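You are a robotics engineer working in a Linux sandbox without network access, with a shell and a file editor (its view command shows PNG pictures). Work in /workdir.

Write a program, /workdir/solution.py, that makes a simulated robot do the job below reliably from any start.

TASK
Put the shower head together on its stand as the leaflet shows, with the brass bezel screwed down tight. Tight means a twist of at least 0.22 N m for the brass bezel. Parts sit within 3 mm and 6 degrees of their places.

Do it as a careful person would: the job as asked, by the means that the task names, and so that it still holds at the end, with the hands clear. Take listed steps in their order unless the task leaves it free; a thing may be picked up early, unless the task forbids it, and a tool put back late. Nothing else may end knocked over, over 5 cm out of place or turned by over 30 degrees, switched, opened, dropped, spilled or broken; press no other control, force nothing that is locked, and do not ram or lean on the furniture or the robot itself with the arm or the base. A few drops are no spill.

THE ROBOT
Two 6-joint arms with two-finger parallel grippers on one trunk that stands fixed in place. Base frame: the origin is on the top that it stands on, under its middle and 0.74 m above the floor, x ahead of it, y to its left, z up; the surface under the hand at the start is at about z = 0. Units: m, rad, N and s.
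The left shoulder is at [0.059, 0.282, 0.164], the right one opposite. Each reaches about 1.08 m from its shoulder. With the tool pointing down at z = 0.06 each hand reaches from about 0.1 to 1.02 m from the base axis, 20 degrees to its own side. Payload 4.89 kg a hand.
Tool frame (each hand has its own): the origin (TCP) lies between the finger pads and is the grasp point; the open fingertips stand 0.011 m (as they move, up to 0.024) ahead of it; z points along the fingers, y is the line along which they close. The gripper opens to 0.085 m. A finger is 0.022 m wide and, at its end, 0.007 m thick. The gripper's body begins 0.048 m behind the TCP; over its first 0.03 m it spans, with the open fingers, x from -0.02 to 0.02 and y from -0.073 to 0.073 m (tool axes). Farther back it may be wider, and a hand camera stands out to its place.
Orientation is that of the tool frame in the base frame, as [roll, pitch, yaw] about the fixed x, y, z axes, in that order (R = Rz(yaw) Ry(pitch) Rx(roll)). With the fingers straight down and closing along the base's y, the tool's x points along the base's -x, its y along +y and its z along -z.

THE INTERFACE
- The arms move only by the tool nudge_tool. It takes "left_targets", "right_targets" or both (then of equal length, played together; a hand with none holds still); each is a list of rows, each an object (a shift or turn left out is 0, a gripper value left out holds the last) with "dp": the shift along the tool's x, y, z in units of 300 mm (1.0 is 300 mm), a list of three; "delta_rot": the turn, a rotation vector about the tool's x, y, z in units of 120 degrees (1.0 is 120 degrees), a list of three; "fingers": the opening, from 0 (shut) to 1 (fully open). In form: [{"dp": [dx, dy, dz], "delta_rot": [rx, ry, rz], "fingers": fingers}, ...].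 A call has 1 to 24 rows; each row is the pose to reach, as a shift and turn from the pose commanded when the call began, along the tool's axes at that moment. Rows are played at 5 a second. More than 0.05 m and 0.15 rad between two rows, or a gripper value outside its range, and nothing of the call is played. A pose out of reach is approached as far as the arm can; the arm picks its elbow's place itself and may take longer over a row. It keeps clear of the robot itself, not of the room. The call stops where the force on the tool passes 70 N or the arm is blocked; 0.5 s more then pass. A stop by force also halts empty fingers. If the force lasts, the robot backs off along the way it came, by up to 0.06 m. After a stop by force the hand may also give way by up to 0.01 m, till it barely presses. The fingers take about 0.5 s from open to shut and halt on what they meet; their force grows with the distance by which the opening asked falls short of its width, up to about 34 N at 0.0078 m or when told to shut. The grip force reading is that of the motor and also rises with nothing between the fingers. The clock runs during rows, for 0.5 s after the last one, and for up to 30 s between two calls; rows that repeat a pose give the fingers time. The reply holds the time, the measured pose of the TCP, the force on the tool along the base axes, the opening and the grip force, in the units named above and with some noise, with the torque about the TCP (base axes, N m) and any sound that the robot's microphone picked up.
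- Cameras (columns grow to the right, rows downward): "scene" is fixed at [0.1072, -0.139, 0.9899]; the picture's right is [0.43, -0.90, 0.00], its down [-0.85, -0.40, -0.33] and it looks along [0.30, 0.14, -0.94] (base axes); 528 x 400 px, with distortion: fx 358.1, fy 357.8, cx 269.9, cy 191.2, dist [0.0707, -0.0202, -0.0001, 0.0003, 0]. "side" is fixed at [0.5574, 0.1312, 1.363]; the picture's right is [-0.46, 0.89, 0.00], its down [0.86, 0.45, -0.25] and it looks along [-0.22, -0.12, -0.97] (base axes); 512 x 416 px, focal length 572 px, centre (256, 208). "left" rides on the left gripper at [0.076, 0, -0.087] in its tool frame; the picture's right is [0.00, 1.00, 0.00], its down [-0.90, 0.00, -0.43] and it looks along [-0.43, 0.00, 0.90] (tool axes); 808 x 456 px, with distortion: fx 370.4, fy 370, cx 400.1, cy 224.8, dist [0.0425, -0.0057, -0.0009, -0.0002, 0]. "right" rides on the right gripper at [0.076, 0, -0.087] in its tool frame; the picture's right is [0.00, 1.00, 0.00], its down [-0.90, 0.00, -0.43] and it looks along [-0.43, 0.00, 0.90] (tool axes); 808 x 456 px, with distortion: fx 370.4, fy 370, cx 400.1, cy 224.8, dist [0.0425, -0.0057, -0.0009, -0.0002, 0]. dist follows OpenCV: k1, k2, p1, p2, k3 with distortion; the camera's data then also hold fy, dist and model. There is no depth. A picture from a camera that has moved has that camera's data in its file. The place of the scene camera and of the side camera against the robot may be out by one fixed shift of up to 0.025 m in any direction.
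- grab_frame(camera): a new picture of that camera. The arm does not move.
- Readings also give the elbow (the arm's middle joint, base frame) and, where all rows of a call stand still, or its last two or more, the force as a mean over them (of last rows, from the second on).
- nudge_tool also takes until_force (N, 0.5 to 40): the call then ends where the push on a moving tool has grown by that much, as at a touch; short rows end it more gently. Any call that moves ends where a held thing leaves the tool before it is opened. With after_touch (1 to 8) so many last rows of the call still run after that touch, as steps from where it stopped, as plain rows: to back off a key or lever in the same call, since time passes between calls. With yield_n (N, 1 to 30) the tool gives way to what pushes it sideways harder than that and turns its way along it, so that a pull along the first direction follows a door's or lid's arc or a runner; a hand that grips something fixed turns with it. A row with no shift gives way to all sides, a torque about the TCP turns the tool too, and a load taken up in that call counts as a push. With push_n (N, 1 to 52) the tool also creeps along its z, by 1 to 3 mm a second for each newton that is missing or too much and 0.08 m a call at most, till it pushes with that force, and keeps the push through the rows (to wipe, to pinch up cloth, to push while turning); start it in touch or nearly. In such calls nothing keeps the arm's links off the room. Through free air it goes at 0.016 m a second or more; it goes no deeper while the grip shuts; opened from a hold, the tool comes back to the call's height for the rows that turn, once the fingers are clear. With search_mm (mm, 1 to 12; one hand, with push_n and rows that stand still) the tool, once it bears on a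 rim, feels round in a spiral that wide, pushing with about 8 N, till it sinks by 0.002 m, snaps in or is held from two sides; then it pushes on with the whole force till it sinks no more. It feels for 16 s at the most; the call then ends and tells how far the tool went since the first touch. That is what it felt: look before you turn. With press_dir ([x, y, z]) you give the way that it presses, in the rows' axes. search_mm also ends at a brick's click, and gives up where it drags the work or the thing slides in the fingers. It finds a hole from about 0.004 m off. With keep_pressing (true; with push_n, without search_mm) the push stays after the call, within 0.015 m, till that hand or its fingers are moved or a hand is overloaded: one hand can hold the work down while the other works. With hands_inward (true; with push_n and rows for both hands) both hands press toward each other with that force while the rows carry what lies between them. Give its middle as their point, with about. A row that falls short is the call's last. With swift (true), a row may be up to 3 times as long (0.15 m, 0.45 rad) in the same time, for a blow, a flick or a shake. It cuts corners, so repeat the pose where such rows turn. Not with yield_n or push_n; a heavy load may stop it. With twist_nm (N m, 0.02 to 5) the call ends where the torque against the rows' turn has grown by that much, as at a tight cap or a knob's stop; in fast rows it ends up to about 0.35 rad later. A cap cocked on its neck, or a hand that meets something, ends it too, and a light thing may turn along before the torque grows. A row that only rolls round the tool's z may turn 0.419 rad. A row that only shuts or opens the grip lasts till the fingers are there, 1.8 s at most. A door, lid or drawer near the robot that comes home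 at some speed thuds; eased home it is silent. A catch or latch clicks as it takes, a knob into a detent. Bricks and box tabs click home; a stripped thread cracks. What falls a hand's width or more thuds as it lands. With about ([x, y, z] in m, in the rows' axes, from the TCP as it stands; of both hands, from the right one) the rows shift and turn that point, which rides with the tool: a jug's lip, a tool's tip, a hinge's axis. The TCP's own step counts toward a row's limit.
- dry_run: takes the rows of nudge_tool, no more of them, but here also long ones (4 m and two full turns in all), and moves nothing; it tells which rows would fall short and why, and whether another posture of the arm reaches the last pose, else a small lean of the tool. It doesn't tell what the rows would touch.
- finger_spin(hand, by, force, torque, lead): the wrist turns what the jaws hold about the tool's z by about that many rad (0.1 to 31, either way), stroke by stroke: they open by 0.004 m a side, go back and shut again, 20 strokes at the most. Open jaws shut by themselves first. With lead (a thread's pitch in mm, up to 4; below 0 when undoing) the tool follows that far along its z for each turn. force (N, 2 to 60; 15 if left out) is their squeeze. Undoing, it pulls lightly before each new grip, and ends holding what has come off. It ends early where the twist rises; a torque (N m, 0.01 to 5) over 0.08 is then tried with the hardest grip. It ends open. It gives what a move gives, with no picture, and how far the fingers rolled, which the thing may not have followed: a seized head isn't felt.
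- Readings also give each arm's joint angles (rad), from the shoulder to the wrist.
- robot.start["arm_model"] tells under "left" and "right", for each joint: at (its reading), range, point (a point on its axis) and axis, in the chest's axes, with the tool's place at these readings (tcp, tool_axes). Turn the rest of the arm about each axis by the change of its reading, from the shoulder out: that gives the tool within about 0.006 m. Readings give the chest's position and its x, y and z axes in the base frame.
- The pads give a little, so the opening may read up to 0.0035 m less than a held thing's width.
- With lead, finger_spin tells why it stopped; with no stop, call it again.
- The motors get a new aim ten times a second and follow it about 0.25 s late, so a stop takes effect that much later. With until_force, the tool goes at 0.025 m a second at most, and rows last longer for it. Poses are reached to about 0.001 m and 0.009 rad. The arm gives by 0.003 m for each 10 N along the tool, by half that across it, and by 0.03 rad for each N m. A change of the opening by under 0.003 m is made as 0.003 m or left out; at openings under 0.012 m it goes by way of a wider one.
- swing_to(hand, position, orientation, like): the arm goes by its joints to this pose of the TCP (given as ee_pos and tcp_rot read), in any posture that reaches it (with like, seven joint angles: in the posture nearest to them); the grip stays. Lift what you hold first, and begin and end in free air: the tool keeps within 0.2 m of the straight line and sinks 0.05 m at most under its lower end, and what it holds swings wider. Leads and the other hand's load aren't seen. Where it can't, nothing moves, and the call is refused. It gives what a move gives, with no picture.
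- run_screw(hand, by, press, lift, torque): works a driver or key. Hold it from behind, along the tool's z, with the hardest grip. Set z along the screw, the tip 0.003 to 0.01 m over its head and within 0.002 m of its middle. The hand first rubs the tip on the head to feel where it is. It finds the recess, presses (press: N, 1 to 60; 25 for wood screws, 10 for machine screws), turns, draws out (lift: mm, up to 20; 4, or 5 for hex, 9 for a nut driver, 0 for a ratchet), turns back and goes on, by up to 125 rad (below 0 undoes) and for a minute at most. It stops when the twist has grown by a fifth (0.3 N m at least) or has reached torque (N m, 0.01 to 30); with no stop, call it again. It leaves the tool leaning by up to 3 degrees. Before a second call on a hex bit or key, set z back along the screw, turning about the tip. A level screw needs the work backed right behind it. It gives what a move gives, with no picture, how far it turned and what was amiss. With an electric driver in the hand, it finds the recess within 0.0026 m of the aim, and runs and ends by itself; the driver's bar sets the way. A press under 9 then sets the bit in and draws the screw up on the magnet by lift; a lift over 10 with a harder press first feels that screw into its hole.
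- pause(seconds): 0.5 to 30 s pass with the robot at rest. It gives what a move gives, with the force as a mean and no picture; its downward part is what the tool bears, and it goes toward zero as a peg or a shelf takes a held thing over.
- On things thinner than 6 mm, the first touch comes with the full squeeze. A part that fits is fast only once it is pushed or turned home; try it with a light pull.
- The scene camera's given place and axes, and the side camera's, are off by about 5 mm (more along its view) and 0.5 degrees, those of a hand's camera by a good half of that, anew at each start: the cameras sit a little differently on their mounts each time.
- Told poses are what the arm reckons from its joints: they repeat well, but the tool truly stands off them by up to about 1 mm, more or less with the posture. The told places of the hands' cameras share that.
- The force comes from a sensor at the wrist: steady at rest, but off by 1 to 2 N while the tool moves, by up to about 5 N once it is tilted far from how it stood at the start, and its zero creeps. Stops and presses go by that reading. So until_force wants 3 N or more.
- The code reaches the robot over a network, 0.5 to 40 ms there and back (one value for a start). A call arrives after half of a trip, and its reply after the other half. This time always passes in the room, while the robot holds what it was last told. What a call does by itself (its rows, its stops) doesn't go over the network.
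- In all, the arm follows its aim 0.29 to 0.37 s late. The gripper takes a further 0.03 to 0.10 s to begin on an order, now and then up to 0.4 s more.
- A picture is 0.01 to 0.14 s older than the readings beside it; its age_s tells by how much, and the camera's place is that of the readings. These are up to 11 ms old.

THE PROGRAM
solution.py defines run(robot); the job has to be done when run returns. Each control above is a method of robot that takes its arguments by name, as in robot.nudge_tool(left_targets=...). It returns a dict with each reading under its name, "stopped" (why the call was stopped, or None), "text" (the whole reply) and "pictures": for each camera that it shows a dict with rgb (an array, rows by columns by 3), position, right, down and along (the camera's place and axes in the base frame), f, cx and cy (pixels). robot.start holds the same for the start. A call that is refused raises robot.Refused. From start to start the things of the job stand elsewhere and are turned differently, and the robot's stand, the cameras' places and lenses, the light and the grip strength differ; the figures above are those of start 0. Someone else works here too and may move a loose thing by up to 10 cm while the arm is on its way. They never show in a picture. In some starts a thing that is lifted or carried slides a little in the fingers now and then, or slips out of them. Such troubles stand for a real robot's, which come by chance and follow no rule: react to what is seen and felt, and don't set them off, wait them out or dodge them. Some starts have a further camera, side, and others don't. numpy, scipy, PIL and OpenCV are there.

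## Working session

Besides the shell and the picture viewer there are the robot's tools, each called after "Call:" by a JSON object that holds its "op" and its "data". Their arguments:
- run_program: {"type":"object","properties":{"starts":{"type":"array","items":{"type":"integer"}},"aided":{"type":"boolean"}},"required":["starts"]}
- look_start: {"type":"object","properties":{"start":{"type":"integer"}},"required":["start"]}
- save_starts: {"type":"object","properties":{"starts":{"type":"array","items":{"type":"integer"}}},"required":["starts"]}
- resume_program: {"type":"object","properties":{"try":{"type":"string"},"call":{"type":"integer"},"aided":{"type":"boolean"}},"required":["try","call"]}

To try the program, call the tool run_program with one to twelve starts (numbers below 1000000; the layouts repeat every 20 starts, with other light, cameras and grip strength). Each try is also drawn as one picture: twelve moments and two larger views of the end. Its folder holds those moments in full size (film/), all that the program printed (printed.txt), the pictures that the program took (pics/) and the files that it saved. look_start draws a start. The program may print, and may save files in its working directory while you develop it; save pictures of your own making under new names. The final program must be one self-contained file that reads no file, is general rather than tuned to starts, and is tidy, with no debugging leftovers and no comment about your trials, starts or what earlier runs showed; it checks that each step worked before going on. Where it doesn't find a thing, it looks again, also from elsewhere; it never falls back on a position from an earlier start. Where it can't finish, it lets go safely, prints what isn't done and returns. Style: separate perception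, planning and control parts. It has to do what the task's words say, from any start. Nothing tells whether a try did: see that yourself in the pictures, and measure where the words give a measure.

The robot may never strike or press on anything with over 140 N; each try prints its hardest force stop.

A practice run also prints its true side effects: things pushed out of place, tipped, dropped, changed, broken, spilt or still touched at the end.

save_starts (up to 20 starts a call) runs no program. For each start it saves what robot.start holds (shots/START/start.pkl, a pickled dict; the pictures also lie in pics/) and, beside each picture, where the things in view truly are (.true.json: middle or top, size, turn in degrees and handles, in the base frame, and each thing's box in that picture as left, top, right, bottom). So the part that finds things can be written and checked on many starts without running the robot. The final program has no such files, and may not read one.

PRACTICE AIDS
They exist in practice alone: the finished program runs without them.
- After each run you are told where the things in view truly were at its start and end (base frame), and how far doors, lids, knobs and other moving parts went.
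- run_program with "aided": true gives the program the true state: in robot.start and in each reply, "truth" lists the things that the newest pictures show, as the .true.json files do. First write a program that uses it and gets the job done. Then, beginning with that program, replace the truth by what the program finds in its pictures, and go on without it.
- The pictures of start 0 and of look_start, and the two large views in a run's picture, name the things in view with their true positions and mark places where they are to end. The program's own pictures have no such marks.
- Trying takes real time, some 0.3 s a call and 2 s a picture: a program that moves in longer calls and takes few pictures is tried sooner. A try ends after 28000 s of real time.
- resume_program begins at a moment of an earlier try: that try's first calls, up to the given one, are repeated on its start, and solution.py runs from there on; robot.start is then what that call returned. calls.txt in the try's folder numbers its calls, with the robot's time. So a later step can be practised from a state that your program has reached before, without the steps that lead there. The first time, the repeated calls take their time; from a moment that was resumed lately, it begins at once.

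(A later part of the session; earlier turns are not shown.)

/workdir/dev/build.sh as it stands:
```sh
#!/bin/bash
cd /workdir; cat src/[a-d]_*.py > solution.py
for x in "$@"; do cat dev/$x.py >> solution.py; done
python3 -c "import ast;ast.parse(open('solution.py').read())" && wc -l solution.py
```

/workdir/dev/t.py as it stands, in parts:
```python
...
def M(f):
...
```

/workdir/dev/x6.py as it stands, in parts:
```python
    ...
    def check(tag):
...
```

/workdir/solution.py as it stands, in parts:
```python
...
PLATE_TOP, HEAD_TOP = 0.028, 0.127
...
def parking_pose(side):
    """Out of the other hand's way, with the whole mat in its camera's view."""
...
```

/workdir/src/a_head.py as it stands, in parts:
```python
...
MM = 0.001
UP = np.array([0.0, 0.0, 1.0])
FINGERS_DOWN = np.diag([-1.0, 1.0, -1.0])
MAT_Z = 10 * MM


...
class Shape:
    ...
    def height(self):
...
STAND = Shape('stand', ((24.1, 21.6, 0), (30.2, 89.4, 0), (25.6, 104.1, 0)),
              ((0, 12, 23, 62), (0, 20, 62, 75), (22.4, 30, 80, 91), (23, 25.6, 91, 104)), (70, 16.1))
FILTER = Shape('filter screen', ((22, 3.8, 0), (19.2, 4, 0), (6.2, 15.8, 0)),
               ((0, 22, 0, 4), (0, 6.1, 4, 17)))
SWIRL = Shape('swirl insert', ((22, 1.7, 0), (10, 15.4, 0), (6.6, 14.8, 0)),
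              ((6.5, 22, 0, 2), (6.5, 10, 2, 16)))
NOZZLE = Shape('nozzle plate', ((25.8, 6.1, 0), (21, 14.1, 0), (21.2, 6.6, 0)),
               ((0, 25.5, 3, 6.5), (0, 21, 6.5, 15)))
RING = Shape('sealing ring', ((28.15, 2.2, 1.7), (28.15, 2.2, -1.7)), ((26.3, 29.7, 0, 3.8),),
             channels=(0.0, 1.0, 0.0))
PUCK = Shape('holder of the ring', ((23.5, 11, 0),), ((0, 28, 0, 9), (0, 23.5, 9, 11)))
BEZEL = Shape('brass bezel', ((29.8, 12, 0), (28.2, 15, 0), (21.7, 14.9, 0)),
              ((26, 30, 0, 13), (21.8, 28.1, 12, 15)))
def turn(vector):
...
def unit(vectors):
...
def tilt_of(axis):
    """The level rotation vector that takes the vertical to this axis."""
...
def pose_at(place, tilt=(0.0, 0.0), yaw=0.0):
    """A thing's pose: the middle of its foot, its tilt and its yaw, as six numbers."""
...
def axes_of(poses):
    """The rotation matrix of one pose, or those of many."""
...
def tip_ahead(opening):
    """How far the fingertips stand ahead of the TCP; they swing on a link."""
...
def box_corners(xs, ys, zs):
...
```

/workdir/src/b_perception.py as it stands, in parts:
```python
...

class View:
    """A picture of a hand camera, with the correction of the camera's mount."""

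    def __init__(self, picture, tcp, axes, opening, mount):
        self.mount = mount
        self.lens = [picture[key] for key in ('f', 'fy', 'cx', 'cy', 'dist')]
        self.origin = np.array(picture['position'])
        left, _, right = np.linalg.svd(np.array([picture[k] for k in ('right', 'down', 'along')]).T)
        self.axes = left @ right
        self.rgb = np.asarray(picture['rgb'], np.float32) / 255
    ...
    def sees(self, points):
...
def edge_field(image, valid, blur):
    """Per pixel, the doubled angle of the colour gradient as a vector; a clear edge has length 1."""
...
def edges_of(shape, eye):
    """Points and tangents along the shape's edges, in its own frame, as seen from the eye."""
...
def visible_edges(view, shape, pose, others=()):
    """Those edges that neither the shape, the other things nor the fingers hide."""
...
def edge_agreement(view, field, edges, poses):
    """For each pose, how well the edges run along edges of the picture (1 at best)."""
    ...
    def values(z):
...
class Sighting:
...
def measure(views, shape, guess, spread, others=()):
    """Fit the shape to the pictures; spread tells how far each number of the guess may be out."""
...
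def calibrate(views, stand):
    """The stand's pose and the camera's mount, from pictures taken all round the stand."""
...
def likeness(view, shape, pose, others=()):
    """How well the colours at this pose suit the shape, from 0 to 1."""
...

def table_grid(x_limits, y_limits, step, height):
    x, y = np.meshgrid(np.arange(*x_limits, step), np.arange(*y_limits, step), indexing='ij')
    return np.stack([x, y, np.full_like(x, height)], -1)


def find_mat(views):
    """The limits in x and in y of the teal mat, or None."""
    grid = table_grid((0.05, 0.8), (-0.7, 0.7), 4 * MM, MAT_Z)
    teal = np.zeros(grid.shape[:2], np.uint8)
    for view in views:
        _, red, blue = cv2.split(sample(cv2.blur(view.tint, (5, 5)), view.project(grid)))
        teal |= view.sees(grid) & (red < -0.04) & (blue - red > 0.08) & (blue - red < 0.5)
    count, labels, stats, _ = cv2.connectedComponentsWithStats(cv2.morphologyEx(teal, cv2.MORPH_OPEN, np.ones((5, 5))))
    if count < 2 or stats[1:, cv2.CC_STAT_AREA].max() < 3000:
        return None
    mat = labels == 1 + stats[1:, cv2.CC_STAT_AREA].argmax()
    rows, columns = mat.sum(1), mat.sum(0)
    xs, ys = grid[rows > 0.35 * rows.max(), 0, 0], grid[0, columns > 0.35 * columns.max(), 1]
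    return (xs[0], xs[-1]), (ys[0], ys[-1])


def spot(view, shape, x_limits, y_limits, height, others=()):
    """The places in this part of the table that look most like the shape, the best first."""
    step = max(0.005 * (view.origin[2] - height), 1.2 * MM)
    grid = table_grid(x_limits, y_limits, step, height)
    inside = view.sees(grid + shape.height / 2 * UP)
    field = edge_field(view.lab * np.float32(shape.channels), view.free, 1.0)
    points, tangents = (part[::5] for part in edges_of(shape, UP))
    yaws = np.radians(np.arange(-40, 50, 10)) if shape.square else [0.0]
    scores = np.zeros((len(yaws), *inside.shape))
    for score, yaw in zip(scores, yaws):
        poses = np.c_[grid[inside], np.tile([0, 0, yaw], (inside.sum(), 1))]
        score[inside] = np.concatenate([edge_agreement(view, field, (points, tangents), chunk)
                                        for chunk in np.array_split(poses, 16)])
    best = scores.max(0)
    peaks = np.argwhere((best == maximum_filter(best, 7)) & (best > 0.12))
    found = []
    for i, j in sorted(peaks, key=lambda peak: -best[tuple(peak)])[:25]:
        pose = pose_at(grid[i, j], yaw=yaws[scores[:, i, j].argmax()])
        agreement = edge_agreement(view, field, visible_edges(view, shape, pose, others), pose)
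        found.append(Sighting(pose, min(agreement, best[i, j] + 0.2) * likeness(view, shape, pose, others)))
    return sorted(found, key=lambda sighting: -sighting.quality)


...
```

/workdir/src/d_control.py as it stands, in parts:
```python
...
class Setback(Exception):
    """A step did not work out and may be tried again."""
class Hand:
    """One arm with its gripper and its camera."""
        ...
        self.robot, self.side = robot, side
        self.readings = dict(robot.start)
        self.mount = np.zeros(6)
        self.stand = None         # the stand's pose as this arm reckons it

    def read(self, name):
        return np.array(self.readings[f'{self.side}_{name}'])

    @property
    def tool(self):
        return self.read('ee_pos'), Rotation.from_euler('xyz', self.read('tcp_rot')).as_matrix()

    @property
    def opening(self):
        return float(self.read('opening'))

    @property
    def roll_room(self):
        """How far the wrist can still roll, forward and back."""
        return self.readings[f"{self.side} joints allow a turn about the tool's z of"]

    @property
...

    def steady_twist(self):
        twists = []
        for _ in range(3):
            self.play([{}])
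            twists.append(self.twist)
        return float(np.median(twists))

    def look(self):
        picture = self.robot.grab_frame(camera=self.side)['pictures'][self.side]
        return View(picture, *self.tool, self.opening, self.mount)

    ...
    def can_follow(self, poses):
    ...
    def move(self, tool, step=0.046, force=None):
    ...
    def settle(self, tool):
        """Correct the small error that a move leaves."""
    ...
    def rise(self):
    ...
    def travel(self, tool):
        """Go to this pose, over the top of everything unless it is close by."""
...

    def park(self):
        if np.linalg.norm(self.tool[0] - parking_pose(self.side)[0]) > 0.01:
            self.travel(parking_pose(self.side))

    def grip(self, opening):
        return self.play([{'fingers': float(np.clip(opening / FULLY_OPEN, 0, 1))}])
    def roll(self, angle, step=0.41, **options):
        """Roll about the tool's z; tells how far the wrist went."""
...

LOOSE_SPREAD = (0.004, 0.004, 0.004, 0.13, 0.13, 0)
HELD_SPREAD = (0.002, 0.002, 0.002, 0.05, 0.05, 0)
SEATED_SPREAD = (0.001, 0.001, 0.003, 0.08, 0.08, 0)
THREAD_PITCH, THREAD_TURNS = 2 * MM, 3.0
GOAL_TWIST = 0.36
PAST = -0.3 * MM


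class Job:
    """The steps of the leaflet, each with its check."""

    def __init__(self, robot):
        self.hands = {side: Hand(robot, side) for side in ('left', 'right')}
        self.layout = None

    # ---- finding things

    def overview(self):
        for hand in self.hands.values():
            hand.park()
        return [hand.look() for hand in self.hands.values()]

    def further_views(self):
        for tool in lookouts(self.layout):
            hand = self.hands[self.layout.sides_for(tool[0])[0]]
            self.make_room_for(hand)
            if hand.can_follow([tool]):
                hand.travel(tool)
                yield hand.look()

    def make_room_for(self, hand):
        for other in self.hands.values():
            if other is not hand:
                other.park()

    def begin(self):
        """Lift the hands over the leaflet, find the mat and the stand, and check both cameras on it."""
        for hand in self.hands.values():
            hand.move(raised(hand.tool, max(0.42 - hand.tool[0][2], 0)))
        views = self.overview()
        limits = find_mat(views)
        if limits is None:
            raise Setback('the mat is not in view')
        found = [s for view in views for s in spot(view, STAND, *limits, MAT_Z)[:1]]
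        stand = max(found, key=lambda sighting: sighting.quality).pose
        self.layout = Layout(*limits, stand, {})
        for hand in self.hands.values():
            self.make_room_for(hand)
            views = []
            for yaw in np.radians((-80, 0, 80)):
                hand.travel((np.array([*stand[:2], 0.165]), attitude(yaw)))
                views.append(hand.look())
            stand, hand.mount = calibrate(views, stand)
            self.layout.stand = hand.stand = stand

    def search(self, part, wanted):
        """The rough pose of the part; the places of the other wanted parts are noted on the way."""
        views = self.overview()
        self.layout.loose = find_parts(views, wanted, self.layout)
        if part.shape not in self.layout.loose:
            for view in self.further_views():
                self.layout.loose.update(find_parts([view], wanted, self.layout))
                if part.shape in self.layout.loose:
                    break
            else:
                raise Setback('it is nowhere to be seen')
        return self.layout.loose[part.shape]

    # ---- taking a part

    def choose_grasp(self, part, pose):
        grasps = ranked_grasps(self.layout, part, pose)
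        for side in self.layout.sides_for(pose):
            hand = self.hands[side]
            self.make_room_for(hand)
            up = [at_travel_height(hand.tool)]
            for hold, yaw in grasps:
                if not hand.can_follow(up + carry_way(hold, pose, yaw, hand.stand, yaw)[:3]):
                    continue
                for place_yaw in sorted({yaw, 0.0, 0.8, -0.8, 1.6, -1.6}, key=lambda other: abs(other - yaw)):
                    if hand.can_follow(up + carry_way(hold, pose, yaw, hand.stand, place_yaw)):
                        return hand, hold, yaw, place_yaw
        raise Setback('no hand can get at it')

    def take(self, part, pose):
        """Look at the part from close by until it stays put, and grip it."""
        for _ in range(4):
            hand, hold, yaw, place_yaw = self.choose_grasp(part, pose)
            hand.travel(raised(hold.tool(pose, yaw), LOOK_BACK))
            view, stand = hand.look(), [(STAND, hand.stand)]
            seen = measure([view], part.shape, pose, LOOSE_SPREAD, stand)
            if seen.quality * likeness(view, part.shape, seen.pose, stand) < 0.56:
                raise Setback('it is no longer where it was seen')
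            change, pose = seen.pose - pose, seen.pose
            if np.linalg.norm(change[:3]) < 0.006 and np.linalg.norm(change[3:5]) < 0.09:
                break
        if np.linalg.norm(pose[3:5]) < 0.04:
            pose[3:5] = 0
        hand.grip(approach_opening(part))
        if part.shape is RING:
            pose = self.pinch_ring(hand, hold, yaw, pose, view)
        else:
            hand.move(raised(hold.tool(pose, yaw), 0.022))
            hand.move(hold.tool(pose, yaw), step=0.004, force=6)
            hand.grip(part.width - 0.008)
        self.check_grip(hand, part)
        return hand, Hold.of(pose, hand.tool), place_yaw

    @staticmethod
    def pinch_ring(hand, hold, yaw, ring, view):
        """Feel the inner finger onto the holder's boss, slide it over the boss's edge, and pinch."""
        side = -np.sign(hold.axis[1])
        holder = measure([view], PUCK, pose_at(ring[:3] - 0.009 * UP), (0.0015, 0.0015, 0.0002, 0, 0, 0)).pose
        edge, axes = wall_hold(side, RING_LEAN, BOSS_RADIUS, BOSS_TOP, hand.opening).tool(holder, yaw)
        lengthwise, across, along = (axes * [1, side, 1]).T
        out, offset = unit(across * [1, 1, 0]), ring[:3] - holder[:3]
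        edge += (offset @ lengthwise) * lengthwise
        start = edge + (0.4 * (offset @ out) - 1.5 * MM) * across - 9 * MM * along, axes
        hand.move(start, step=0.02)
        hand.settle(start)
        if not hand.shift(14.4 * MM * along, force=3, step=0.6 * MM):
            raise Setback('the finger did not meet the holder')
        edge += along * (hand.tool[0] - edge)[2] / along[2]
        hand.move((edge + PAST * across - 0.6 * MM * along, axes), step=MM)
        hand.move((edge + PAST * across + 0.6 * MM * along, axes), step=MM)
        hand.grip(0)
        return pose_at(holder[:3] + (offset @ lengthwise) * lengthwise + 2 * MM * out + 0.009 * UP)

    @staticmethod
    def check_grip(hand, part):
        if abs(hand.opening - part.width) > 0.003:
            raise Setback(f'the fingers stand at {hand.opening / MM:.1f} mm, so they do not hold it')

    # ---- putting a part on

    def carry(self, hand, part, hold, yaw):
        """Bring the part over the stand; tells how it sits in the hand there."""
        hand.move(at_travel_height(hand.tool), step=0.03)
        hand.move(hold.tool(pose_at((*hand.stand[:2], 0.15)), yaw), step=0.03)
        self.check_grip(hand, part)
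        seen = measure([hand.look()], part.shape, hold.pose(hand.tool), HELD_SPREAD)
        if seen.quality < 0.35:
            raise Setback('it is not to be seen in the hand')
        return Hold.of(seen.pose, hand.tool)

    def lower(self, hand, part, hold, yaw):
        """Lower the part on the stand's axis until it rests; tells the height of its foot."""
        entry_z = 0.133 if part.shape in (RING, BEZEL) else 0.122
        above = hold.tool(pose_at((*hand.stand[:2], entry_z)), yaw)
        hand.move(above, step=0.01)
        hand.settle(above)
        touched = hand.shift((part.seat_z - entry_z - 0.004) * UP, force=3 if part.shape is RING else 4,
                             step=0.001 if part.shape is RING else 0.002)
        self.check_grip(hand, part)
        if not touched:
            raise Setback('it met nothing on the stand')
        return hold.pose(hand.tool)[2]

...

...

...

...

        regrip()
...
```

```bash
cd /workdir; cp -r src /tmp/src_043; python3 - <<'EOF'
s=open('src/b_perception.py').read()
a=s.index('def table_grid('); b=s.index('def find_mat(')
s=s[:a]+'''def table_grid(x_limits, y_limits, step, height):
    x, y = np.meshgrid(np.arange(*x_limits, step), np.arange(*y_limits, step), indexing='ij')
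    return np.stack([x, y, np.full_like(x, height)], -1)


'''+s[b:]
a=s.index('def spot(')
s=s[:a]+'''def spot(view, shape, grid, others=()):
    """The places of the grid that look most like the shape, the best first."""
    inside = view.sees(grid + shape.height / 2 * UP)
    if inside.sum() < 16:
        return []
    field = edge_field(view.lab * np.float32(shape.channels), view.free, 1.0)
    points, tangents = (part[::5] for part in edges_of(shape, UP))
    yaws = np.radians(np.arange(-40, 50, 10)) if shape.square else [0.0]
    scores = np.zeros((len(yaws), *inside.shape))
    for score, yaw in zip(scores, yaws):
        poses = np.c_[grid[inside], np.tile([0, 0, yaw], (inside.sum(), 1))]
        score[inside] = np.concatenate([edge_agreement(view, field, (points, tangents), chunk)
                                        for chunk in np.array_split(poses, 16)])
    best = scores.max(0)
    peaks = np.argwhere((best == maximum_filter(best, 7)) & (best > 0.12))
    found = []
    for i, j in sorted(peaks, key=lambda peak: -best[tuple(peak)])[:25]:
        pose = pose_at(grid[i, j], yaw=yaws[scores[:, i, j].argmax()])
        agreement = edge_agreement(view, field, visible_edges(view, shape, pose, others), pose)
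        found.append(Sighting(pose, min(agreement, best[i, j] + 0.2) * likeness(view, shape, pose, others)))
    return sorted(found, key=lambda sighting: -sighting.quality)


def grid_step(view):
    """About two pixels on the table."""
    return max(0.005 * view.origin[2], 1.2 * MM)


def find_stand(views, x_limits, y_limits):
    """The stand's rough pose on the mat, or None."""
    found = [sighting for view in views
             for sighting in spot(view, STAND, table_grid(x_limits, y_limits, grid_step(view), MAT_Z))[:1]]
    best = max(found, key=lambda sighting: sighting.quality, default=None)
    return best.pose if best and best.quality > 0.2 else None


def find_parts(views, shapes, layout, mistakes=()):
    """The rough poses of those shapes that the pictures show; no two share a place.

    mistakes holds the (shape, pose) pairs that a closer look did not bear out.
    """
    x_limits = (0.08, layout.x_limits[1] + 0.03)
    y_limits = (layout.y_limits[0] - 0.15, layout.y_limits[1] + 0.15)
    sightings = []
    for view in views:
        grid = layout.resting(table_grid(x_limits, y_limits, grid_step(view), 0.0))
        for shape in shapes:
            perch = HOLDER_SEAT * UP * (shape is RING)
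            sightings += [(sighting, shape) for sighting in
                          spot(view, shape, grid + perch, [(STAND, layout.stand)])[:4]]
    found = {}
    for sighting, shape in sorted(sightings, key=lambda entry: -entry[0].quality):
        barred = [layout.stand, *found.values(), *(pose for other, pose in mistakes if other is shape)]
        free = all(np.linalg.norm(sighting.pose[:2] - pose[:2]) > 0.03 for pose in barred)
        if sighting.quality > (0.3 if shape is NOZZLE else 0.5) and shape not in found and free:
            found[shape] = sighting.pose
    return found


def recognise(view, shape, guess, others):
    """The exact pose of a loose thing from close by, or None if it is not near the guess."""
    def judged(start, spread):
        seen = measure([view], shape, start, spread, others)
        return Sighting(seen.pose, seen.quality * likeness(view, shape, seen.pose, others))

    best = judged(guess, LOOSE_SPREAD)
    if best.quality < 0.7:
        ray = unit(view.origin - guess[:3])
        starts = [pose_at(guess[:3] + rise * ray, guess[3:5]) for rise in (-0.012, 0.0, 0.012)]
        best = max([best, *(judged(start, FALLEN_SPREAD) for start in starts)], key=lambda seen: seen.quality)
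    return best.pose if best.quality > 0.56 else None


'''
s=s.replace('''class View:
''','''LOOSE_SPREAD = (0.004, 0.004, 0.004, 0.13, 0.13, 0)
FALLEN_SPREAD = (0.005, 0.005, 0.005, 0.25, 0.25, 0)
HELD_SPREAD = (0.002, 0.002, 0.002, 0.05, 0.05, 0)
SEATED_SPREAD = (0.002, 0.002, 0.005, 0.08, 0.08, 0)


class View:
''',1)
open('src/b_perception.py','w').write(s)

s=open('src/a_head.py').read()
s=s.replace("MAT_Z = 10 * MM\n","""MAT_Z, PLATE_TOP, RIM_TOP, HEAD_TOP = 10 * MM, 27.5 * MM, 114 * MM, 127 * MM
PLATE_HALF, HEAD_RADIUS = 70 * MM, 31 * MM
HOLDER_SEAT, BOSS_TOP, BOSS_RADIUS = 9 * MM, 11 * MM, 23.5 * MM     # the ring lies round the holder's boss
THREAD_PITCH, THREAD_TURNS = 2 * MM, 3.0
""")
s=s.replace("PUCK = Shape","HOLDER = Shape")
open('src/a_head.py','w').write(s)
EOF
sed -i 's/PUCK/HOLDER/g' dev/t.py
cat > src/c_planning.py <<'EOF'
# ======================================================================================
# Planning
# ======================================================================================

FULLY_OPEN = 0.085
TRAVEL_Z = 0.18          # the TCP passes over everything on the mat at this height
LOOK_BACK = 0.048        # the last look at a part is taken from this far above its grip
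RING_LEAN = np.radians(35)


@dataclass(frozen=True)
class Part:
    shape: Shape
    width: float          # the opening of a good grip
    grip_height: float    # of the fingertips above the part's foot
    seat_z: float         # of the foot, when the part has been put on
    leeway: float = 1.8 * MM      # by how much it may be found above that


PARTS = (Part(FILTER, 0.0121, 7 * MM, 0.0960),
         Part(SWIRL, 0.0201, 9.5 * MM, 0.0997),
         Part(NOZZLE, 0.0420, 7.5 * MM, 0.1110),
         Part(RING, 0.0053, 0.0, 0.1020, leeway=3 * MM),
         Part(BEZEL, 0.0590, 5.5 * MM, 0.1120, leeway=2.5 * MM))


def attitude(yaw=0.0, tilt=(0.0, 0.0)):
    return axes_of(pose_at((0, 0, 0), tilt, yaw)) @ FINGERS_DOWN


def yaw_and_tilt(axes):
    tilt = tilt_of(-axes[:, 2])
    level = turn([*-tilt, 0]) @ axes @ FINGERS_DOWN
    return np.arctan2(level[1, 0], level[0, 0]), tilt


def between(start, end, step, turn_step=0.14):
    """Tool poses on the straight way from start to end; the yaw never passes the wrist's stop."""
    (yaw0, tilt0), (yaw1, tilt1) = yaw_and_tilt(start[1]), yaw_and_tilt(end[1])
    shift, swing = end[0] - start[0], abs(yaw1 - yaw0) + np.linalg.norm(tilt1 - tilt0)
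    count = max(1, int(np.ceil(max(np.linalg.norm(shift) / step, swing / turn_step))))
    return [(start[0] + k * shift, attitude(yaw0 + k * (yaw1 - yaw0), tilt0 + k * (tilt1 - tilt0)))
            for k in np.arange(1, count + 1) / count]


def raised(tool, by):
    return tool[0] + by * UP, tool[1]


def at_travel_height(tool):
    return raised(tool, max(TRAVEL_Z - tool[0][2], 0.0))


def over(place, z, yaw):
    """The tool upright above this place, with the TCP at this height."""
    return np.array([*place[:2], z]), attitude(yaw)


@dataclass(frozen=True)
class Hold:
    """How a part sits in a hand: its foot and its axis in the tool frame."""
    foot: np.ndarray
    axis: np.ndarray

    @classmethod
    def of(cls, pose, tool):
        tcp, axes = tool
        return cls((pose[:3] - tcp) @ axes, axes_of(pose)[:, 2] @ axes)

    def pose(self, tool):
        """Where the part is when the tool stands so."""
        tcp, axes = tool
        return pose_at(tcp + axes @ self.foot, tilt_of(axes @ self.axis))

    def tool(self, pose, yaw):
        """Where the tool has to stand for the part to have this pose."""
        axes = attitude(yaw, pose[3:5]) @ turn([*tilt_of(-self.axis), 0]).T
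        return pose[:3] - axes @ self.foot, axes


@dataclass(frozen=True)
class Grasp:
    """A way to take a part: from above, or leaning over the edge of the ring's holder."""
    yaw: float
    opening: float
    side: int = 0         # for the ring: toward which end of the tool's y its gripped wall lies
    leaning: bool = False

    def tool(self, part, pose):
        """Where the tool stands when it grips the part that has this pose."""
        if not self.side:
            return Hold((tip_ahead(part.width) + part.grip_height) * UP, -UP).tool(pose, self.yaw)
        if self.leaning:
            return leaning_hold(self.side, 2 * MM, self.opening).tool(pose, self.yaw)
        axis, across = axes_of(pose)[:, 2], self.side * attitude(self.yaw)[:, 1]
        wall = pose[:3] + 26.8 * MM * unit(across - (across @ axis) * axis)
        return over(wall, wall[2] + tip_ahead(self.opening), self.yaw)


def leaning_hold(side, height, opening):
    """The hand leans out over a round thing, its inner pad's edge at the boss's radius and this height."""
    up = np.array([0, -side * np.sin(RING_LEAN), -np.cos(RING_LEAN)])
    out = np.array([0, side * np.cos(RING_LEAN), -np.sin(RING_LEAN)])
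    edge = np.array([0, -side * opening / 2, tip_ahead(opening)])
    return Hold(edge - BOSS_RADIUS * out - height * up, up)


def hand_hull(opening):
    """Points on the surface of the fingers, the gripper and its camera, in the tool frame."""
    inner, tip = opening / 2, tip_ahead(opening)
    boxes = [((-0.011, 0.011), (inner, inner + 0.007), (tip, tip - 0.02)),
             ((-0.014, 0.014), (inner, inner + 0.018), (tip - 0.02, tip - 0.035)),
             ((-0.02, 0.02), (0, min(inner + 0.036, 0.073)), (tip - 0.035, -0.048)),
             ((-0.02, 0.02), (0, 0.073), (-0.048, -0.078)),
             ((-0.06, 0.045), (0, 0.045), (-0.078, -0.2)),
             ((0.045, 0.1), (0, 0.04), (-0.072, -0.115))]
    half = np.vstack([box_corners(*(np.linspace(a, b, 2 + int(abs(b - a) / 0.011)) for a, b in box))
                      for box in boxes])
    return np.vstack([half, half * [1, -1, 1]])


@dataclass
class Layout:
    """What is known of the table: the mat's limits, the stand, the loose things, the ring's holder."""
    x_limits: tuple
    y_limits: tuple
    stand: np.ndarray
    loose: dict
    holder: np.ndarray = None

    def past_plate(self, points):
        """How far these points lie outside the stand's foot plate, seen from above."""
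        return np.abs(((points - self.stand[:3]) @ axes_of(self.stand))[..., :2]).max(-1) - PLATE_HALF

    def resting(self, points):
        """These points, set down on the table, the mat or the stand's foot plate."""
        x, y = points[..., 0], points[..., 1]
        on_mat = (np.clip(x, *self.x_limits) == x) & (np.clip(y, *self.y_limits) == y)
        return np.stack([x, y, np.where(self.past_plate(points) < 0, PLATE_TOP, MAT_Z * on_mat)], -1)

    def on_holder(self, ring):
        """Whether the ring lies level at the height of its holder's seat."""
        return abs(ring[2] - MAT_Z - HOLDER_SEAT) < 3.5 * MM and np.linalg.norm(ring[3:5]) < 0.07

    def clearance(self, tool, opening, target):
        """The least distance from the hand to the stand, the leaflet and the things but the target."""
        points = tool[0] + hand_hull(opening) @ tool[1].T
        x, z = points[:, 0], points[:, 2]

        def beside(distance, top):
            return np.maximum(distance, z - top).min()

        def off_axis(pose):
            return np.linalg.norm(points[:, :2] - pose[:2], axis=1)

        things = {**self.loose, HOLDER: self.holder}
        gaps = [beside(self.past_plate(points), PLATE_TOP),
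                beside(off_axis(self.stand) - HEAD_RADIUS, HEAD_TOP),
                beside(0.94 * (self.x_limits[1] + 0.02 + 0.36 * z - x), 0.27)]
        gaps += [beside(off_axis(pose) - shape.radius, pose[2] + shape.height)
                 for shape, pose in things.items() if shape not in target and pose is not None]
        return min(gaps)

    def sides_for(self, place):
        """The hands, the one on this place's side of the stand first."""
        return ('left', 'right') if place[1] > self.stand[1] / 2 else ('right', 'left')

    def way_out(self, shape, pose):
        """The shift that takes a thing out from under the stand's head."""
        away = (pose[:3] - self.stand[:3]) * [1, 1, 0]
        return unit(away) * max(shape.radius + HEAD_RADIUS + 0.004 - np.linalg.norm(away), 0.0)


def grasps_for(layout, part, pose):
    """The ways to take the part. On its holder the ring can only be taken with a leaning hand."""
    yaws = np.radians(np.arange(-135, 136, 15))
    if part.shape is not RING:
        return [Grasp(yaw, part.width + 0.012) for yaw in yaws]
    if layout.on_holder(pose):
        return [Grasp(yaw, 0.009, side, leaning=True) for yaw in yaws for side in (1, -1)]
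    level_walls = [yaw for yaw in yaws if abs(attitude(yaw)[:, 0] @ axes_of(pose)[:, 2]) < 0.08]
    return [Grasp(yaw, 0.012, side) for yaw in level_walls for side in (1, -1)]


def ranked_grasps(layout, part, pose):
    """The grasps that keep the hand off everything, the roomiest and plainest first."""
    options = []
    for grasp in grasps_for(layout, part, pose):
        grip = grasp.tool(part, pose)
        target = (RING, HOLDER) if grasp.leaning else (part.shape,)
        room = min(layout.clearance(raised(grip, 3 * MM * abs(grasp.side)), grasp.opening, target),
                   layout.clearance(raised(grip, LOOK_BACK), FULLY_OPEN, target))
        if room > 0:
            options.append((min(room, 0.012) - 0.001 * abs(grasp.yaw) + 0.3 * grip[0][2], grasp))
    return [grasp for _, grasp in sorted(options, key=lambda option: -option[0])]


def carry_way(grip, hold, stand, place_yaw):
    """The tool's poses from above the part, by its grip, to its place on the stand."""
    put = hold.tool(pose_at((*stand[:2], 0.105)), place_yaw)
    return [at_travel_height(grip), grip, at_travel_height(grip), at_travel_height(put), put]


def survey_poses(side):
    """Places with the whole mat in the camera's view. The first is out of the other hand's way."""
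    sign = 1 if side == 'left' else -1
    return [(np.array([x, sign * y, z]), attitude(tilt=(0, 0.11)))
            for x, y, z in ((0.275, 0.33, 0.52), (0.3, 0.2, 0.45), (0.33, 0.42, 0.55))]


def lookouts(layout):
    """Further places from which to look for a thing, which between them see round the stand."""
    x, y = np.mean(layout.x_limits), np.mean(layout.y_limits)
    return [over((x + dx, y + dy), 0.3, 0.0) for dy in (0.13, -0.13, 0.36, -0.36) for dx in (-0.08, 0.04)]


EOF
python3 - <<'EOF'
s=open('/workdir/src/d_control.py').read()
a=s.index('LOOSE_SPREAD =')
head=s[:a]
i=head.index('    def steady_twist'); j=head.index('    def look(')
head=head[:i]+head[j:]
head=head.replace('''    def park(self):
        if np.linalg.norm(self.tool[0] - parking_pose(self.side)[0]) > 0.01:
            self.travel(parking_pose(self.side))
''','''    def park(self):
        parking = survey_poses(self.side)[0]
        if np.linalg.norm(self.tool[0] - parking[0]) > 0.01:
            self.travel(parking)
''')
head=head.replace('''    @property
    def roll_room(self):''','''    @property
    def yaw(self):
        return yaw_and_tilt(self.tool[1])[0]

    @property
    def roll_room(self):''')
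head=head.replace('''    def look(self):''','''    def holds(self, part):
        return abs(self.opening - part.width) < 0.003 and self.read('gripper_force') > 4

    def look(self):''')
body='''class Job:
    """The steps of the leaflet, each with its check."""

    STEPS_PER_PART = 12
    GOAL_TWIST = 0.35       # well over the 0.22 N m asked for, and too little to turn the stand

    def __init__(self, robot):
        self.hands = {side: Hand(robot, side) for side in ('left', 'right')}
        self.hand = None          # the one at work; the other one is parked
        self.layout = None
        self.mistakes = []        # sightings that a closer look did not bear out
        self.left_to_do = list(PARTS)

    def use(self, side):
        for hand in self.hands.values():
            if hand.side != side:
                hand.park()
        self.hand = self.hands[side]
        return self.hand

    # ---- finding things

    def survey(self):
        """Lift the hands over the leaflet, and look from new places until mat and stand are seen."""
        for hand in self.hands.values():
            hand.move(raised(hand.tool, max(0.42 - hand.tool[0][2], 0)))
        views = []
        for poses in zip(*map(survey_poses, self.hands)):
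            for hand, pose in zip(self.hands.values(), poses):
                hand.travel(pose)
                views.append(hand.look())
            limits = find_mat(views)
            stand = find_stand(views, *limits) if limits else None
            if stand is not None:
                return Layout(*limits, stand, {})
        raise Setback('the stand is nowhere to be seen')

    def begin(self):
        """Find the stand, and measure it with each hand; that also checks the cameras' mounts."""
        self.layout = self.survey()
        for side in self.hands:
            hand, views = self.use(side), []
            for yaw in np.radians((-80, 0, 80)):
                hand.travel(over(self.layout.stand, 0.165, yaw))
                views.append(hand.look())
            hand.stand, hand.mount = calibrate(views, self.layout.stand)
            self.layout.stand = hand.stand

    def search(self, part):
        """The rough pose of the part; the places of the other loose parts are noted on the way."""
        shapes = [other.shape for other in self.left_to_do]
        for hand in self.hands.values():
            hand.park()
        views = [hand.look() for hand in self.hands.values()]
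        loose = self.layout.loose = find_parts(views, shapes, self.layout, self.mistakes)
        for lookout in lookouts(self.layout):
            if part.shape in loose:
                break
            hand = self.use(self.layout.sides_for(lookout[0])[0])
            if hand.can_follow([lookout]):
                hand.travel(lookout)
                loose.update(find_parts([hand.look()], shapes, self.layout, self.mistakes))
        if part.shape not in loose:
            self.mistakes.clear()
            raise Setback('it is nowhere to be seen')
        return loose[part.shape]

    # ---- taking a part

    def choose_grasp(self, part, pose):
        """Pick the hand; tells its grasp, and the yaw with which it can put the part on."""
        grasps = ranked_grasps(self.layout, part, pose)
        for side in self.layout.sides_for(pose):
            hand = self.use(side)
            up = [at_travel_height(hand.tool)]
            for grasp in grasps:
                grip = grasp.tool(part, pose)
                yaws = sorted({grasp.yaw, 0.0, 0.8, -0.8, 1.6, -1.6}, key=lambda yaw: abs(yaw - grasp.yaw))
                ways = [up + carry_way(grip, Hold.of(pose, grip), hand.stand, yaw) for yaw in yaws]
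                if hand.can_follow(ways[0][:4]):
                    for yaw, way in zip(yaws, ways):
                        if hand.can_follow(way):
                            return grasp, yaw
        raise Setback('no hand can get at it')

    def approach(self, part, pose):
        """Look at the part from above its grip until it stays put and the grasp suits it."""
        for _ in range(4):
            grasp, place_yaw = self.choose_grasp(part, pose)
            self.hand.travel(raised(grasp.tool(part, pose), LOOK_BACK))
            view = self.hand.look()
            seen = recognise(view, part.shape, pose, [(STAND, self.hand.stand)])
            if seen is None:
                self.mistakes.append((part.shape, pose))
                raise Setback('it is no longer where it was seen')
            if np.linalg.norm(seen[3:5]) < 0.04:
                seen[3:5] = 0
            change, pose = seen - pose, seen
            steady = np.linalg.norm(change[:3]) < 0.006 and np.linalg.norm(change[3:5]) < 0.09
            if steady and grasp in ranked_grasps(self.layout, part, pose):
                return pose, view, grasp, place_yaw
        raise Setback('its place is not clear')

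    def take(self, part, pose, view, grasp):
        """Grip the part; tells how it should sit in the hand."""
        hand, grip = self.hand, grasp.tool(part, pose)
        hand.grip(grasp.opening)
        if grasp.leaning:
            pose = self.straddle_ring(pose, view, grasp)
        elif part.shape is RING:
            hand.move(raised(grip, 0.008), step=0.02)
            hand.settle(raised(grip, 0.008))
            hand.shift(-0.011 * UP, force=3, step=0.7 * MM)
        else:
            hand.move(raised(grip, 0.022))
            hand.move(grip, step=0.004, force=6)
        hand.grip(part.width - 0.008)
        self.check_grip(part)
        return Hold.of(pose, hand.tool)

    def straddle_ring(self, ring, view, grasp):
        """Feel the inner finger onto the holder's boss and slide it to the boss's edge.

        Tells where the ring will be once the fingers have shut on its wall.
        """
        hand = self.hand
        guess = pose_at((*ring[:2], MAT_Z))
        holder = self.layout.holder = measure([view], HOLDER, guess, (0.0015, 0.0015, 0.0002, 0, 0, 0)).pose
        edge, axes = leaning_hold(grasp.side, BOSS_TOP, hand.opening).tool(holder, grasp.yaw)
        lengthwise, across, along = (axes * [1, grasp.side, 1]).T
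        out, offset = unit(across * [1, 1, 0]), ring[:3] - holder[:3]
        edge += (offset @ lengthwise) * lengthwise
        start = edge + (0.4 * (offset @ out) - 1.5 * MM) * across - 8 * MM * along, axes
        hand.move(start, step=0.02)
        hand.settle(start)
        if not hand.shift(15 * MM * along, force=3, step=0.63 * MM):
            raise Setback('the finger did not meet the holder')
        edge += along * (hand.tool[0] - edge)[2] / along[2] - 0.3 * MM * across
        hand.move((edge - 0.6 * MM * along, axes), step=MM)
        hand.move((edge + 0.6 * MM * along, axes), step=MM)
        return pose_at(holder[:3] + (offset @ lengthwise) * lengthwise + 2 * MM * out + HOLDER_SEAT * UP)

    def check_grip(self, part):
        if not self.hand.holds(part):
            raise Setback('the fingers do not hold it')

    # ---- putting a part on

    def carry(self, part, hold, yaw):
        """Bring the part over the stand; tells how it sits in the hand there."""
        hand = self.hand
        hand.move(at_travel_height(hand.tool), step=0.03)
        hand.move(hold.tool(pose_at((*hand.stand[:2], 0.15)), yaw), step=0.03)
        self.check_grip(part)
        view = hand.look()
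        seen = measure([view], part.shape, hold.pose(hand.tool), HELD_SPREAD)
        if seen.quality < 0.6:
            wider = measure([view], part.shape, hold.pose(hand.tool), LOOSE_SPREAD)
            seen = wider if wider.quality > seen.quality + 0.1 else seen
        if seen.quality < 0.35:
            raise Setback('it is not to be seen in the hand')
        return Hold.of(seen.pose, hand.tool)

    def lower(self, part, hold, yaw):
        """Lower the part on the stand's axis until it rests; tells the height of its foot."""
        hand, light = self.hand, part.shape is RING
        entry_z = 0.133 if part.shape in (RING, BEZEL) else 0.122
        above = hold.tool(pose_at((*hand.stand[:2], entry_z)), yaw)
        hand.move(above, step=0.01)
        hand.settle(above)
        hand.shift((part.seat_z - entry_z - 0.004) * UP, force=3 if light else 4, step=MM if light else 2 * MM)
        self.check_grip(part)
        return hold.pose(hand.tool)[2]

    def release(self, part):
        self.hand.shift(MM * UP)
        self.hand.grip(part.width + 0.007)
        self.hand.shift(0.035 * UP, step=0.01)

    def set_down(self, part, hold, yaw):
        """Lower the part to its seat and let it go; the ring is let go round the nozzle plate."""
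        lowest = HEAD_TOP + MM if part.shape is RING else part.seat_z + part.leeway
        for _ in range(3):
            hold = self.carry(part, hold, yaw)
            if self.lower(part, hold, yaw) < lowest:
                return self.release(part)
        raise Setback('it does not go down to its seat')

    def fetch(self, part):
        """Take the part from the table to the stand; if it will not go on, lay it down again."""
        pose, view, grasp, place_yaw = self.approach(part, self.search(part))
        hold, hand = self.take(part, pose, view, grasp), self.hand
        clear = hand.tool[0] + 0.008 * UP + self.layout.way_out(part.shape, pose), hand.tool[1]
        try:
            hand.move(clear, step=0.003)
            self.set_down(part, hold, place_yaw)
        except Setback:
            if hand.holds(part):
                hand.travel(raised(clear, 0.015))
                hand.shift(-0.025 * UP, force=4)
                self.release(part)
            raise

    # ---- on the stand

    def height_on_stand(self, part):
        """The height of the part's foot on the stand, or None if it is not there.

        The outer parts are measured in a picture, the inner ones by a touch on their top.
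        """
        hand = self.hand
        if part.shape in (RING, BEZEL):
            hand.travel(over(hand.stand, 0.175, hand.yaw))
            hand.grip(FULLY_OPEN)
            return find_on_stand(hand.look(), part.shape, hand.stand, part.seat_z)
        top = part.seat_z + part.shape.height + tip_ahead(0)
        hand.travel(over(hand.stand, top + 0.025, hand.yaw))
        hand.grip(0)
        touched = hand.shift((top - 0.004 - hand.tool[0][2]) * UP, force=4, step=1.3 * MM)
        above_seat = hand.tool[0][2] - top
        hand.shift(0.03 * UP, step=0.01)
        hand.grip(FULLY_OPEN)
        return part.seat_z + above_seat if touched and above_seat > -1.5 * MM else None

    def centre(self, part):
        """Shut the fingers loosely round a part that lies askew on the stand, from several sides."""
        hand, width = self.hand, 2 * part.shape.radius + MM
        tips = part.seat_z + 0.004 if part.shape is RING else RIM_TOP + 0.002
        for yaw in np.radians((-45, 45, 0)):
            around = over(hand.stand, tips + tip_ahead(width), yaw)
            hand.travel(raised(around, 0.025))
            hand.move(around, step=0.004, force=6)
            hand.grip(width)
            hand.grip(FULLY_OPEN)

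    def regrip_bezel(self, z, squeeze):
        """Let go of the bezel, whose foot is at this height, roll back and grip it again."""
        hand, bezel = self.hand, PARTS[-1]
        hand.grip(bezel.width + 0.01)
        hand.roll(hand.roll_room[1] + 0.2)
        hand.settle(over(hand.stand, z + bezel.grip_height + tip_ahead(bezel.width), hand.yaw))
        hand.grip(bezel.width - squeeze)
        self.check_grip(bezel)

    def tighten(self):
        """Turn on in small steps until the twist is reached, and let go at once if it is."""
        for _ in range(8):
            self.hand.roll(np.radians(2.5))
            if self.hand.twist > self.GOAL_TWIST:
                self.hand.grip(PARTS[-1].width + 0.01)
                return True
        return False

    def screw_down(self, z):
        """Turn the bezel home from this height: quickly while it runs free, slowly near its seat."""
        hand, bezel = self.hand, PARTS[-1]
        tight_z = bezel.seat_z - THREAD_TURNS * THREAD_PITCH
        if z > bezel.seat_z - MM:
            z, free = bezel.seat_z, 2 * np.pi * THREAD_TURNS - 0.6
        else:
            free = max(2 * np.pi * (z - tight_z - 1.5 * MM) / THREAD_PITCH, 0.0)
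        around = over(hand.stand, z + bezel.grip_height + tip_ahead(bezel.width), hand.yaw)
        hand.travel(raised(around, 0.02))
        hand.move(around, step=0.004, force=6)
        turned, squeeze = 0.0, 0.004
        while turned < free + 3 * np.pi:
            if not hand.holds(bezel) or hand.roll_room[0] < 1.3:
                self.regrip_bezel(max(z - THREAD_PITCH * turned / (2 * np.pi), tight_z), squeeze)
            if turned < free - 0.05:
                turned += hand.roll(min(hand.roll_room[0] - 0.1, free - turned), push_n=4, twist_nm=0.3)
                free = turned if hand.readings['stopped'] else free
                continue
            turned += hand.roll(0.6, step=0.025, twist_nm=0.25)
            if hand.readings['stopped']:
                if self.tighten():
                    hand.shift(0.035 * UP, step=0.01)
                    return
                turned, squeeze = turned + 1.0, 0.008
                hand.grip(bezel.width - squeeze)
        raise Setback('it does not get tight')

    # ---- the whole job

    def let_go(self):
        """Open the working hand and take it up out of the way."""
        if self.hand and self.hand.opening < FULLY_OPEN - 0.003:
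            self.hand.grip(self.hand.opening + 0.008)
            self.hand.rise()
            self.hand.grip(FULLY_OPEN)

    def fit(self, part):
        """Do what the part's state calls for and check it, until the part is in its place."""
        z, twisted, checked = None, False, True
        for _ in range(self.STEPS_PER_PART):
            try:
                if not checked:
                    self.let_go()
                elif z is None:
                    self.fetch(part)
                elif z > part.seat_z + part.leeway:
                    self.centre(part)
                else:
                    self.screw_down(z)
                    twisted = True
                z, checked = self.height_on_stand(part), True
            except Setback as setback:
                print(f'{part.shape.name}: {setback}')
                checked = False
                continue
            if z is None or z > part.seat_z + part.leeway:
                continue
            if part.shape is not BEZEL or (twisted and z < part.seat_z - THREAD_TURNS * THREAD_PITCH + part.leeway):
                return
        raise Setback(f'the {part.shape.name} could not be fitted')

    def withdraw(self):
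        for step in (self.let_go, *(hand.park for hand in self.hands.values())):
            try:
                step()
            except Setback as setback:
                print(setback)


def run(robot):
    job = Job(robot)
    try:
        job.begin()
        while job.left_to_do:
            job.fit(job.left_to_do[0])
            print(f'The {job.left_to_do.pop(0).shape.name} is in its place.')
    except Setback as setback:
        print(f'Stopped: {setback}. Not done:', ', '.join(part.shape.name for part in job.left_to_do))
    finally:
        job.withdraw()
'''
open('/workdir/src/d_control.py','w').write(head+body)
s=open('/workdir/src/b_perception.py').read()
s+='''def find_on_stand(view, shape, stand, seat_z):
    """The height of the foot of the ring or the bezel on the stand, or None if it is not there."""
    others = [(STAND, stand)] + [(NOZZLE, pose_at((*stand[:2], RIM_TOP - 3 * MM)))] * (shape is RING)
    for z, spread in ((seat_z, SEATED_SPREAD), (RIM_TOP + 0.004, LOOSE_SPREAD), (HEAD_TOP, FALLEN_SPREAD)):
        seen = measure([view], shape, pose_at((*stand[:2], z)), spread, others)
        if seen.quality * likeness(view, shape, seen.pose, others) > 0.6:
            return seen.pose[2]
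    return None


'''
open('/workdir/src/b_perception.py','w').write(s)
EOF
dev/build.sh; cat > dev/t9.py <<'EOF'
from t import *
# on-stand picture check, present and absent
for r in sorted(glob.glob('/workdir/runs/032_*'))[int(sys.argv[1])::2]:
    for f in sorted(glob.glob(r+'/m_*inspect_[nsb][oer]*')):
        m,v=M(f); st=v.d['stand']; out=[]
        for sh,z in((RING,0.102),(BEZEL,0.112)):
            others = [(STAND, st)] + [(NOZZLE, pose_at((*st[:2], RIM_TOP - 3 * MM)))] * (sh is RING)
            o=[]
            for zz, spread in ((z, SEATED_SPREAD), (RIM_TOP + 0.004, LOOSE_SPREAD), (HEAD_TOP, FALLEN_SPREAD)):
                s=measure([v],sh,pose_at((*st[:2],zz)),spread,others); o.append('%.2f*%.2f@%.1f'%(s.quality,likeness(v,sh,s.pose,others),s.pose[2]*1e3))
            out.append(sh.name[:4]+' '+' '.join(o))
        print(r[-3:],m['shape'][:4],' | '.join(out))
EOF
cd dev; (python3 t9.py 0 > /tmp/a.txt & python3 t9.py 1 > /tmp/b.txt; wait); cat /tmp/a.txt /tmp/b.txt | sort -k2,2
```

```text
1150 solution.py
160 bras seal -0.00*0.00@102.0 0.00*0.00@118.0 0.00*0.00@127.0 | bras 0.00*0.00@112.0 -0.00*0.00@118.0 -0.01*0.00@127.0
164 bras seal 0.52*0.45@104.8 0.60*0.00@117.0 0.54*0.00@118.0 | bras 0.90*1.00@106.8 0.90*1.00@106.9 0.90*1.00@106.9
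166 bras seal 0.70*0.00@112.8 0.68*0.00@116.3 0.67*0.00@116.9 | bras 0.90*1.00@106.7 0.90*1.00@106.8 0.90*1.00@106.7
167 bras seal 0.50*0.35@103.0 0.58*0.00@117.9 0.51*0.00@116.6 | bras 0.88*1.00@107.0 0.88*1.00@107.0 0.88*1.00@107.0
169 bras seal 0.53*0.65@105.0 0.62*0.00@115.6 0.65*0.00@115.2 | bras 0.87*1.00@106.6 0.87*1.00@106.6 0.87*1.00@106.7
170 bras seal 0.60*1.00@101.3 0.58*0.00@115.2 0.57*0.00@115.6 | bras 0.88*1.00@106.9 0.88*1.00@106.9 0.88*1.00@106.9
171 bras seal 0.54*0.00@115.6 0.51*0.00@115.6 0.52*0.00@117.0 | bras 0.86*1.00@106.5 0.86*1.00@106.5 0.86*1.00@106.5
160 nozz seal 0.22*0.00@101.3 0.18*0.00@112.1 0.16*0.00@121.4 | bras 0.53*0.00@98.9 0.51*0.00@99.8 0.34*0.21@118.4
164 nozz seal 0.20*0.00@101.1 0.16*0.00@113.6 0.15*0.00@113.4 | bras 0.48*0.00@96.7 0.38*0.00@104.4 0.34*0.06@119.5
166 nozz seal 0.32*0.00@100.6 0.24*0.00@106.1 0.18*0.00@114.4 | bras 0.54*0.00@95.0 0.37*0.00@110.7 0.38*0.00@120.8
167 nozz seal 0.39*0.00@101.7 0.40*0.00@102.1 0.30*0.00@114.1 | bras 0.62*0.00@97.1 0.56*0.00@97.6 0.45*0.01@117.3
168 nozz seal 0.35*0.00@98.9 0.30*0.00@107.8 0.17*0.00@116.4 | bras 0.61*0.00@96.4 0.61*0.00@97.9 0.44*0.00@119.4
169 nozz seal 0.32*0.00@100.1 0.29*0.00@112.2 0.27*0.00@113.6 | bras 0.60*0.00@95.5 0.43*0.00@111.9 0.41*0.00@118.3
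170 nozz seal 0.44*0.00@101.5 0.29*0.00@108.7 0.35*0.00@114.0 | bras 0.55*0.00@96.2 0.53*0.00@98.8 0.42*0.00@117.1
171 nozz seal 0.41*0.00@102.2 0.43*0.00@101.3 0.28*0.00@114.5 | bras 0.54*0.00@95.9 0.38*0.00@107.1 0.40*0.00@116.9
160 seal seal 0.95*1.00@102.2 0.94*1.00@102.5 0.82*1.00@108.6 | bras 0.67*0.00@96.2 0.59*0.00@102.5 0.47*0.00@114.8
164 seal seal 0.93*1.00@102.3 0.93*1.00@102.5 0.94*1.00@102.8 | bras 0.64*0.00@96.4 0.56*0.00@100.0 0.46*0.00@118.0
166 seal seal 0.95*1.00@102.0 0.95*1.00@102.2 0.95*1.00@102.2 | bras 0.71*0.00@95.3 0.57*0.00@103.1 0.50*0.00@114.7
167 seal seal 0.94*1.00@102.7 0.94*1.00@102.8 0.93*1.00@102.7 | bras 0.56*0.00@97.5 0.55*0.00@101.9 0.46*0.00@115.4
169 seal seal 0.93*1.00@102.1 0.93*1.00@102.3 0.92*1.00@102.5 | bras 0.66*0.00@96.9 0.63*0.00@99.1 0.48*0.00@115.7
170 seal seal 0.96*1.00@106.5 0.98*1.00@110.5 0.98*1.00@110.6 | bras 0.65*0.00@99.5 0.52*0.00@105.7 0.50*0.00@120.8
171 seal seal 0.93*1.00@102.7 0.88*1.00@105.8 0.56*1.00@113.9 | bras 0.50*0.00@99.9 0.45*0.00@115.7 0.43*0.00@117.7
```

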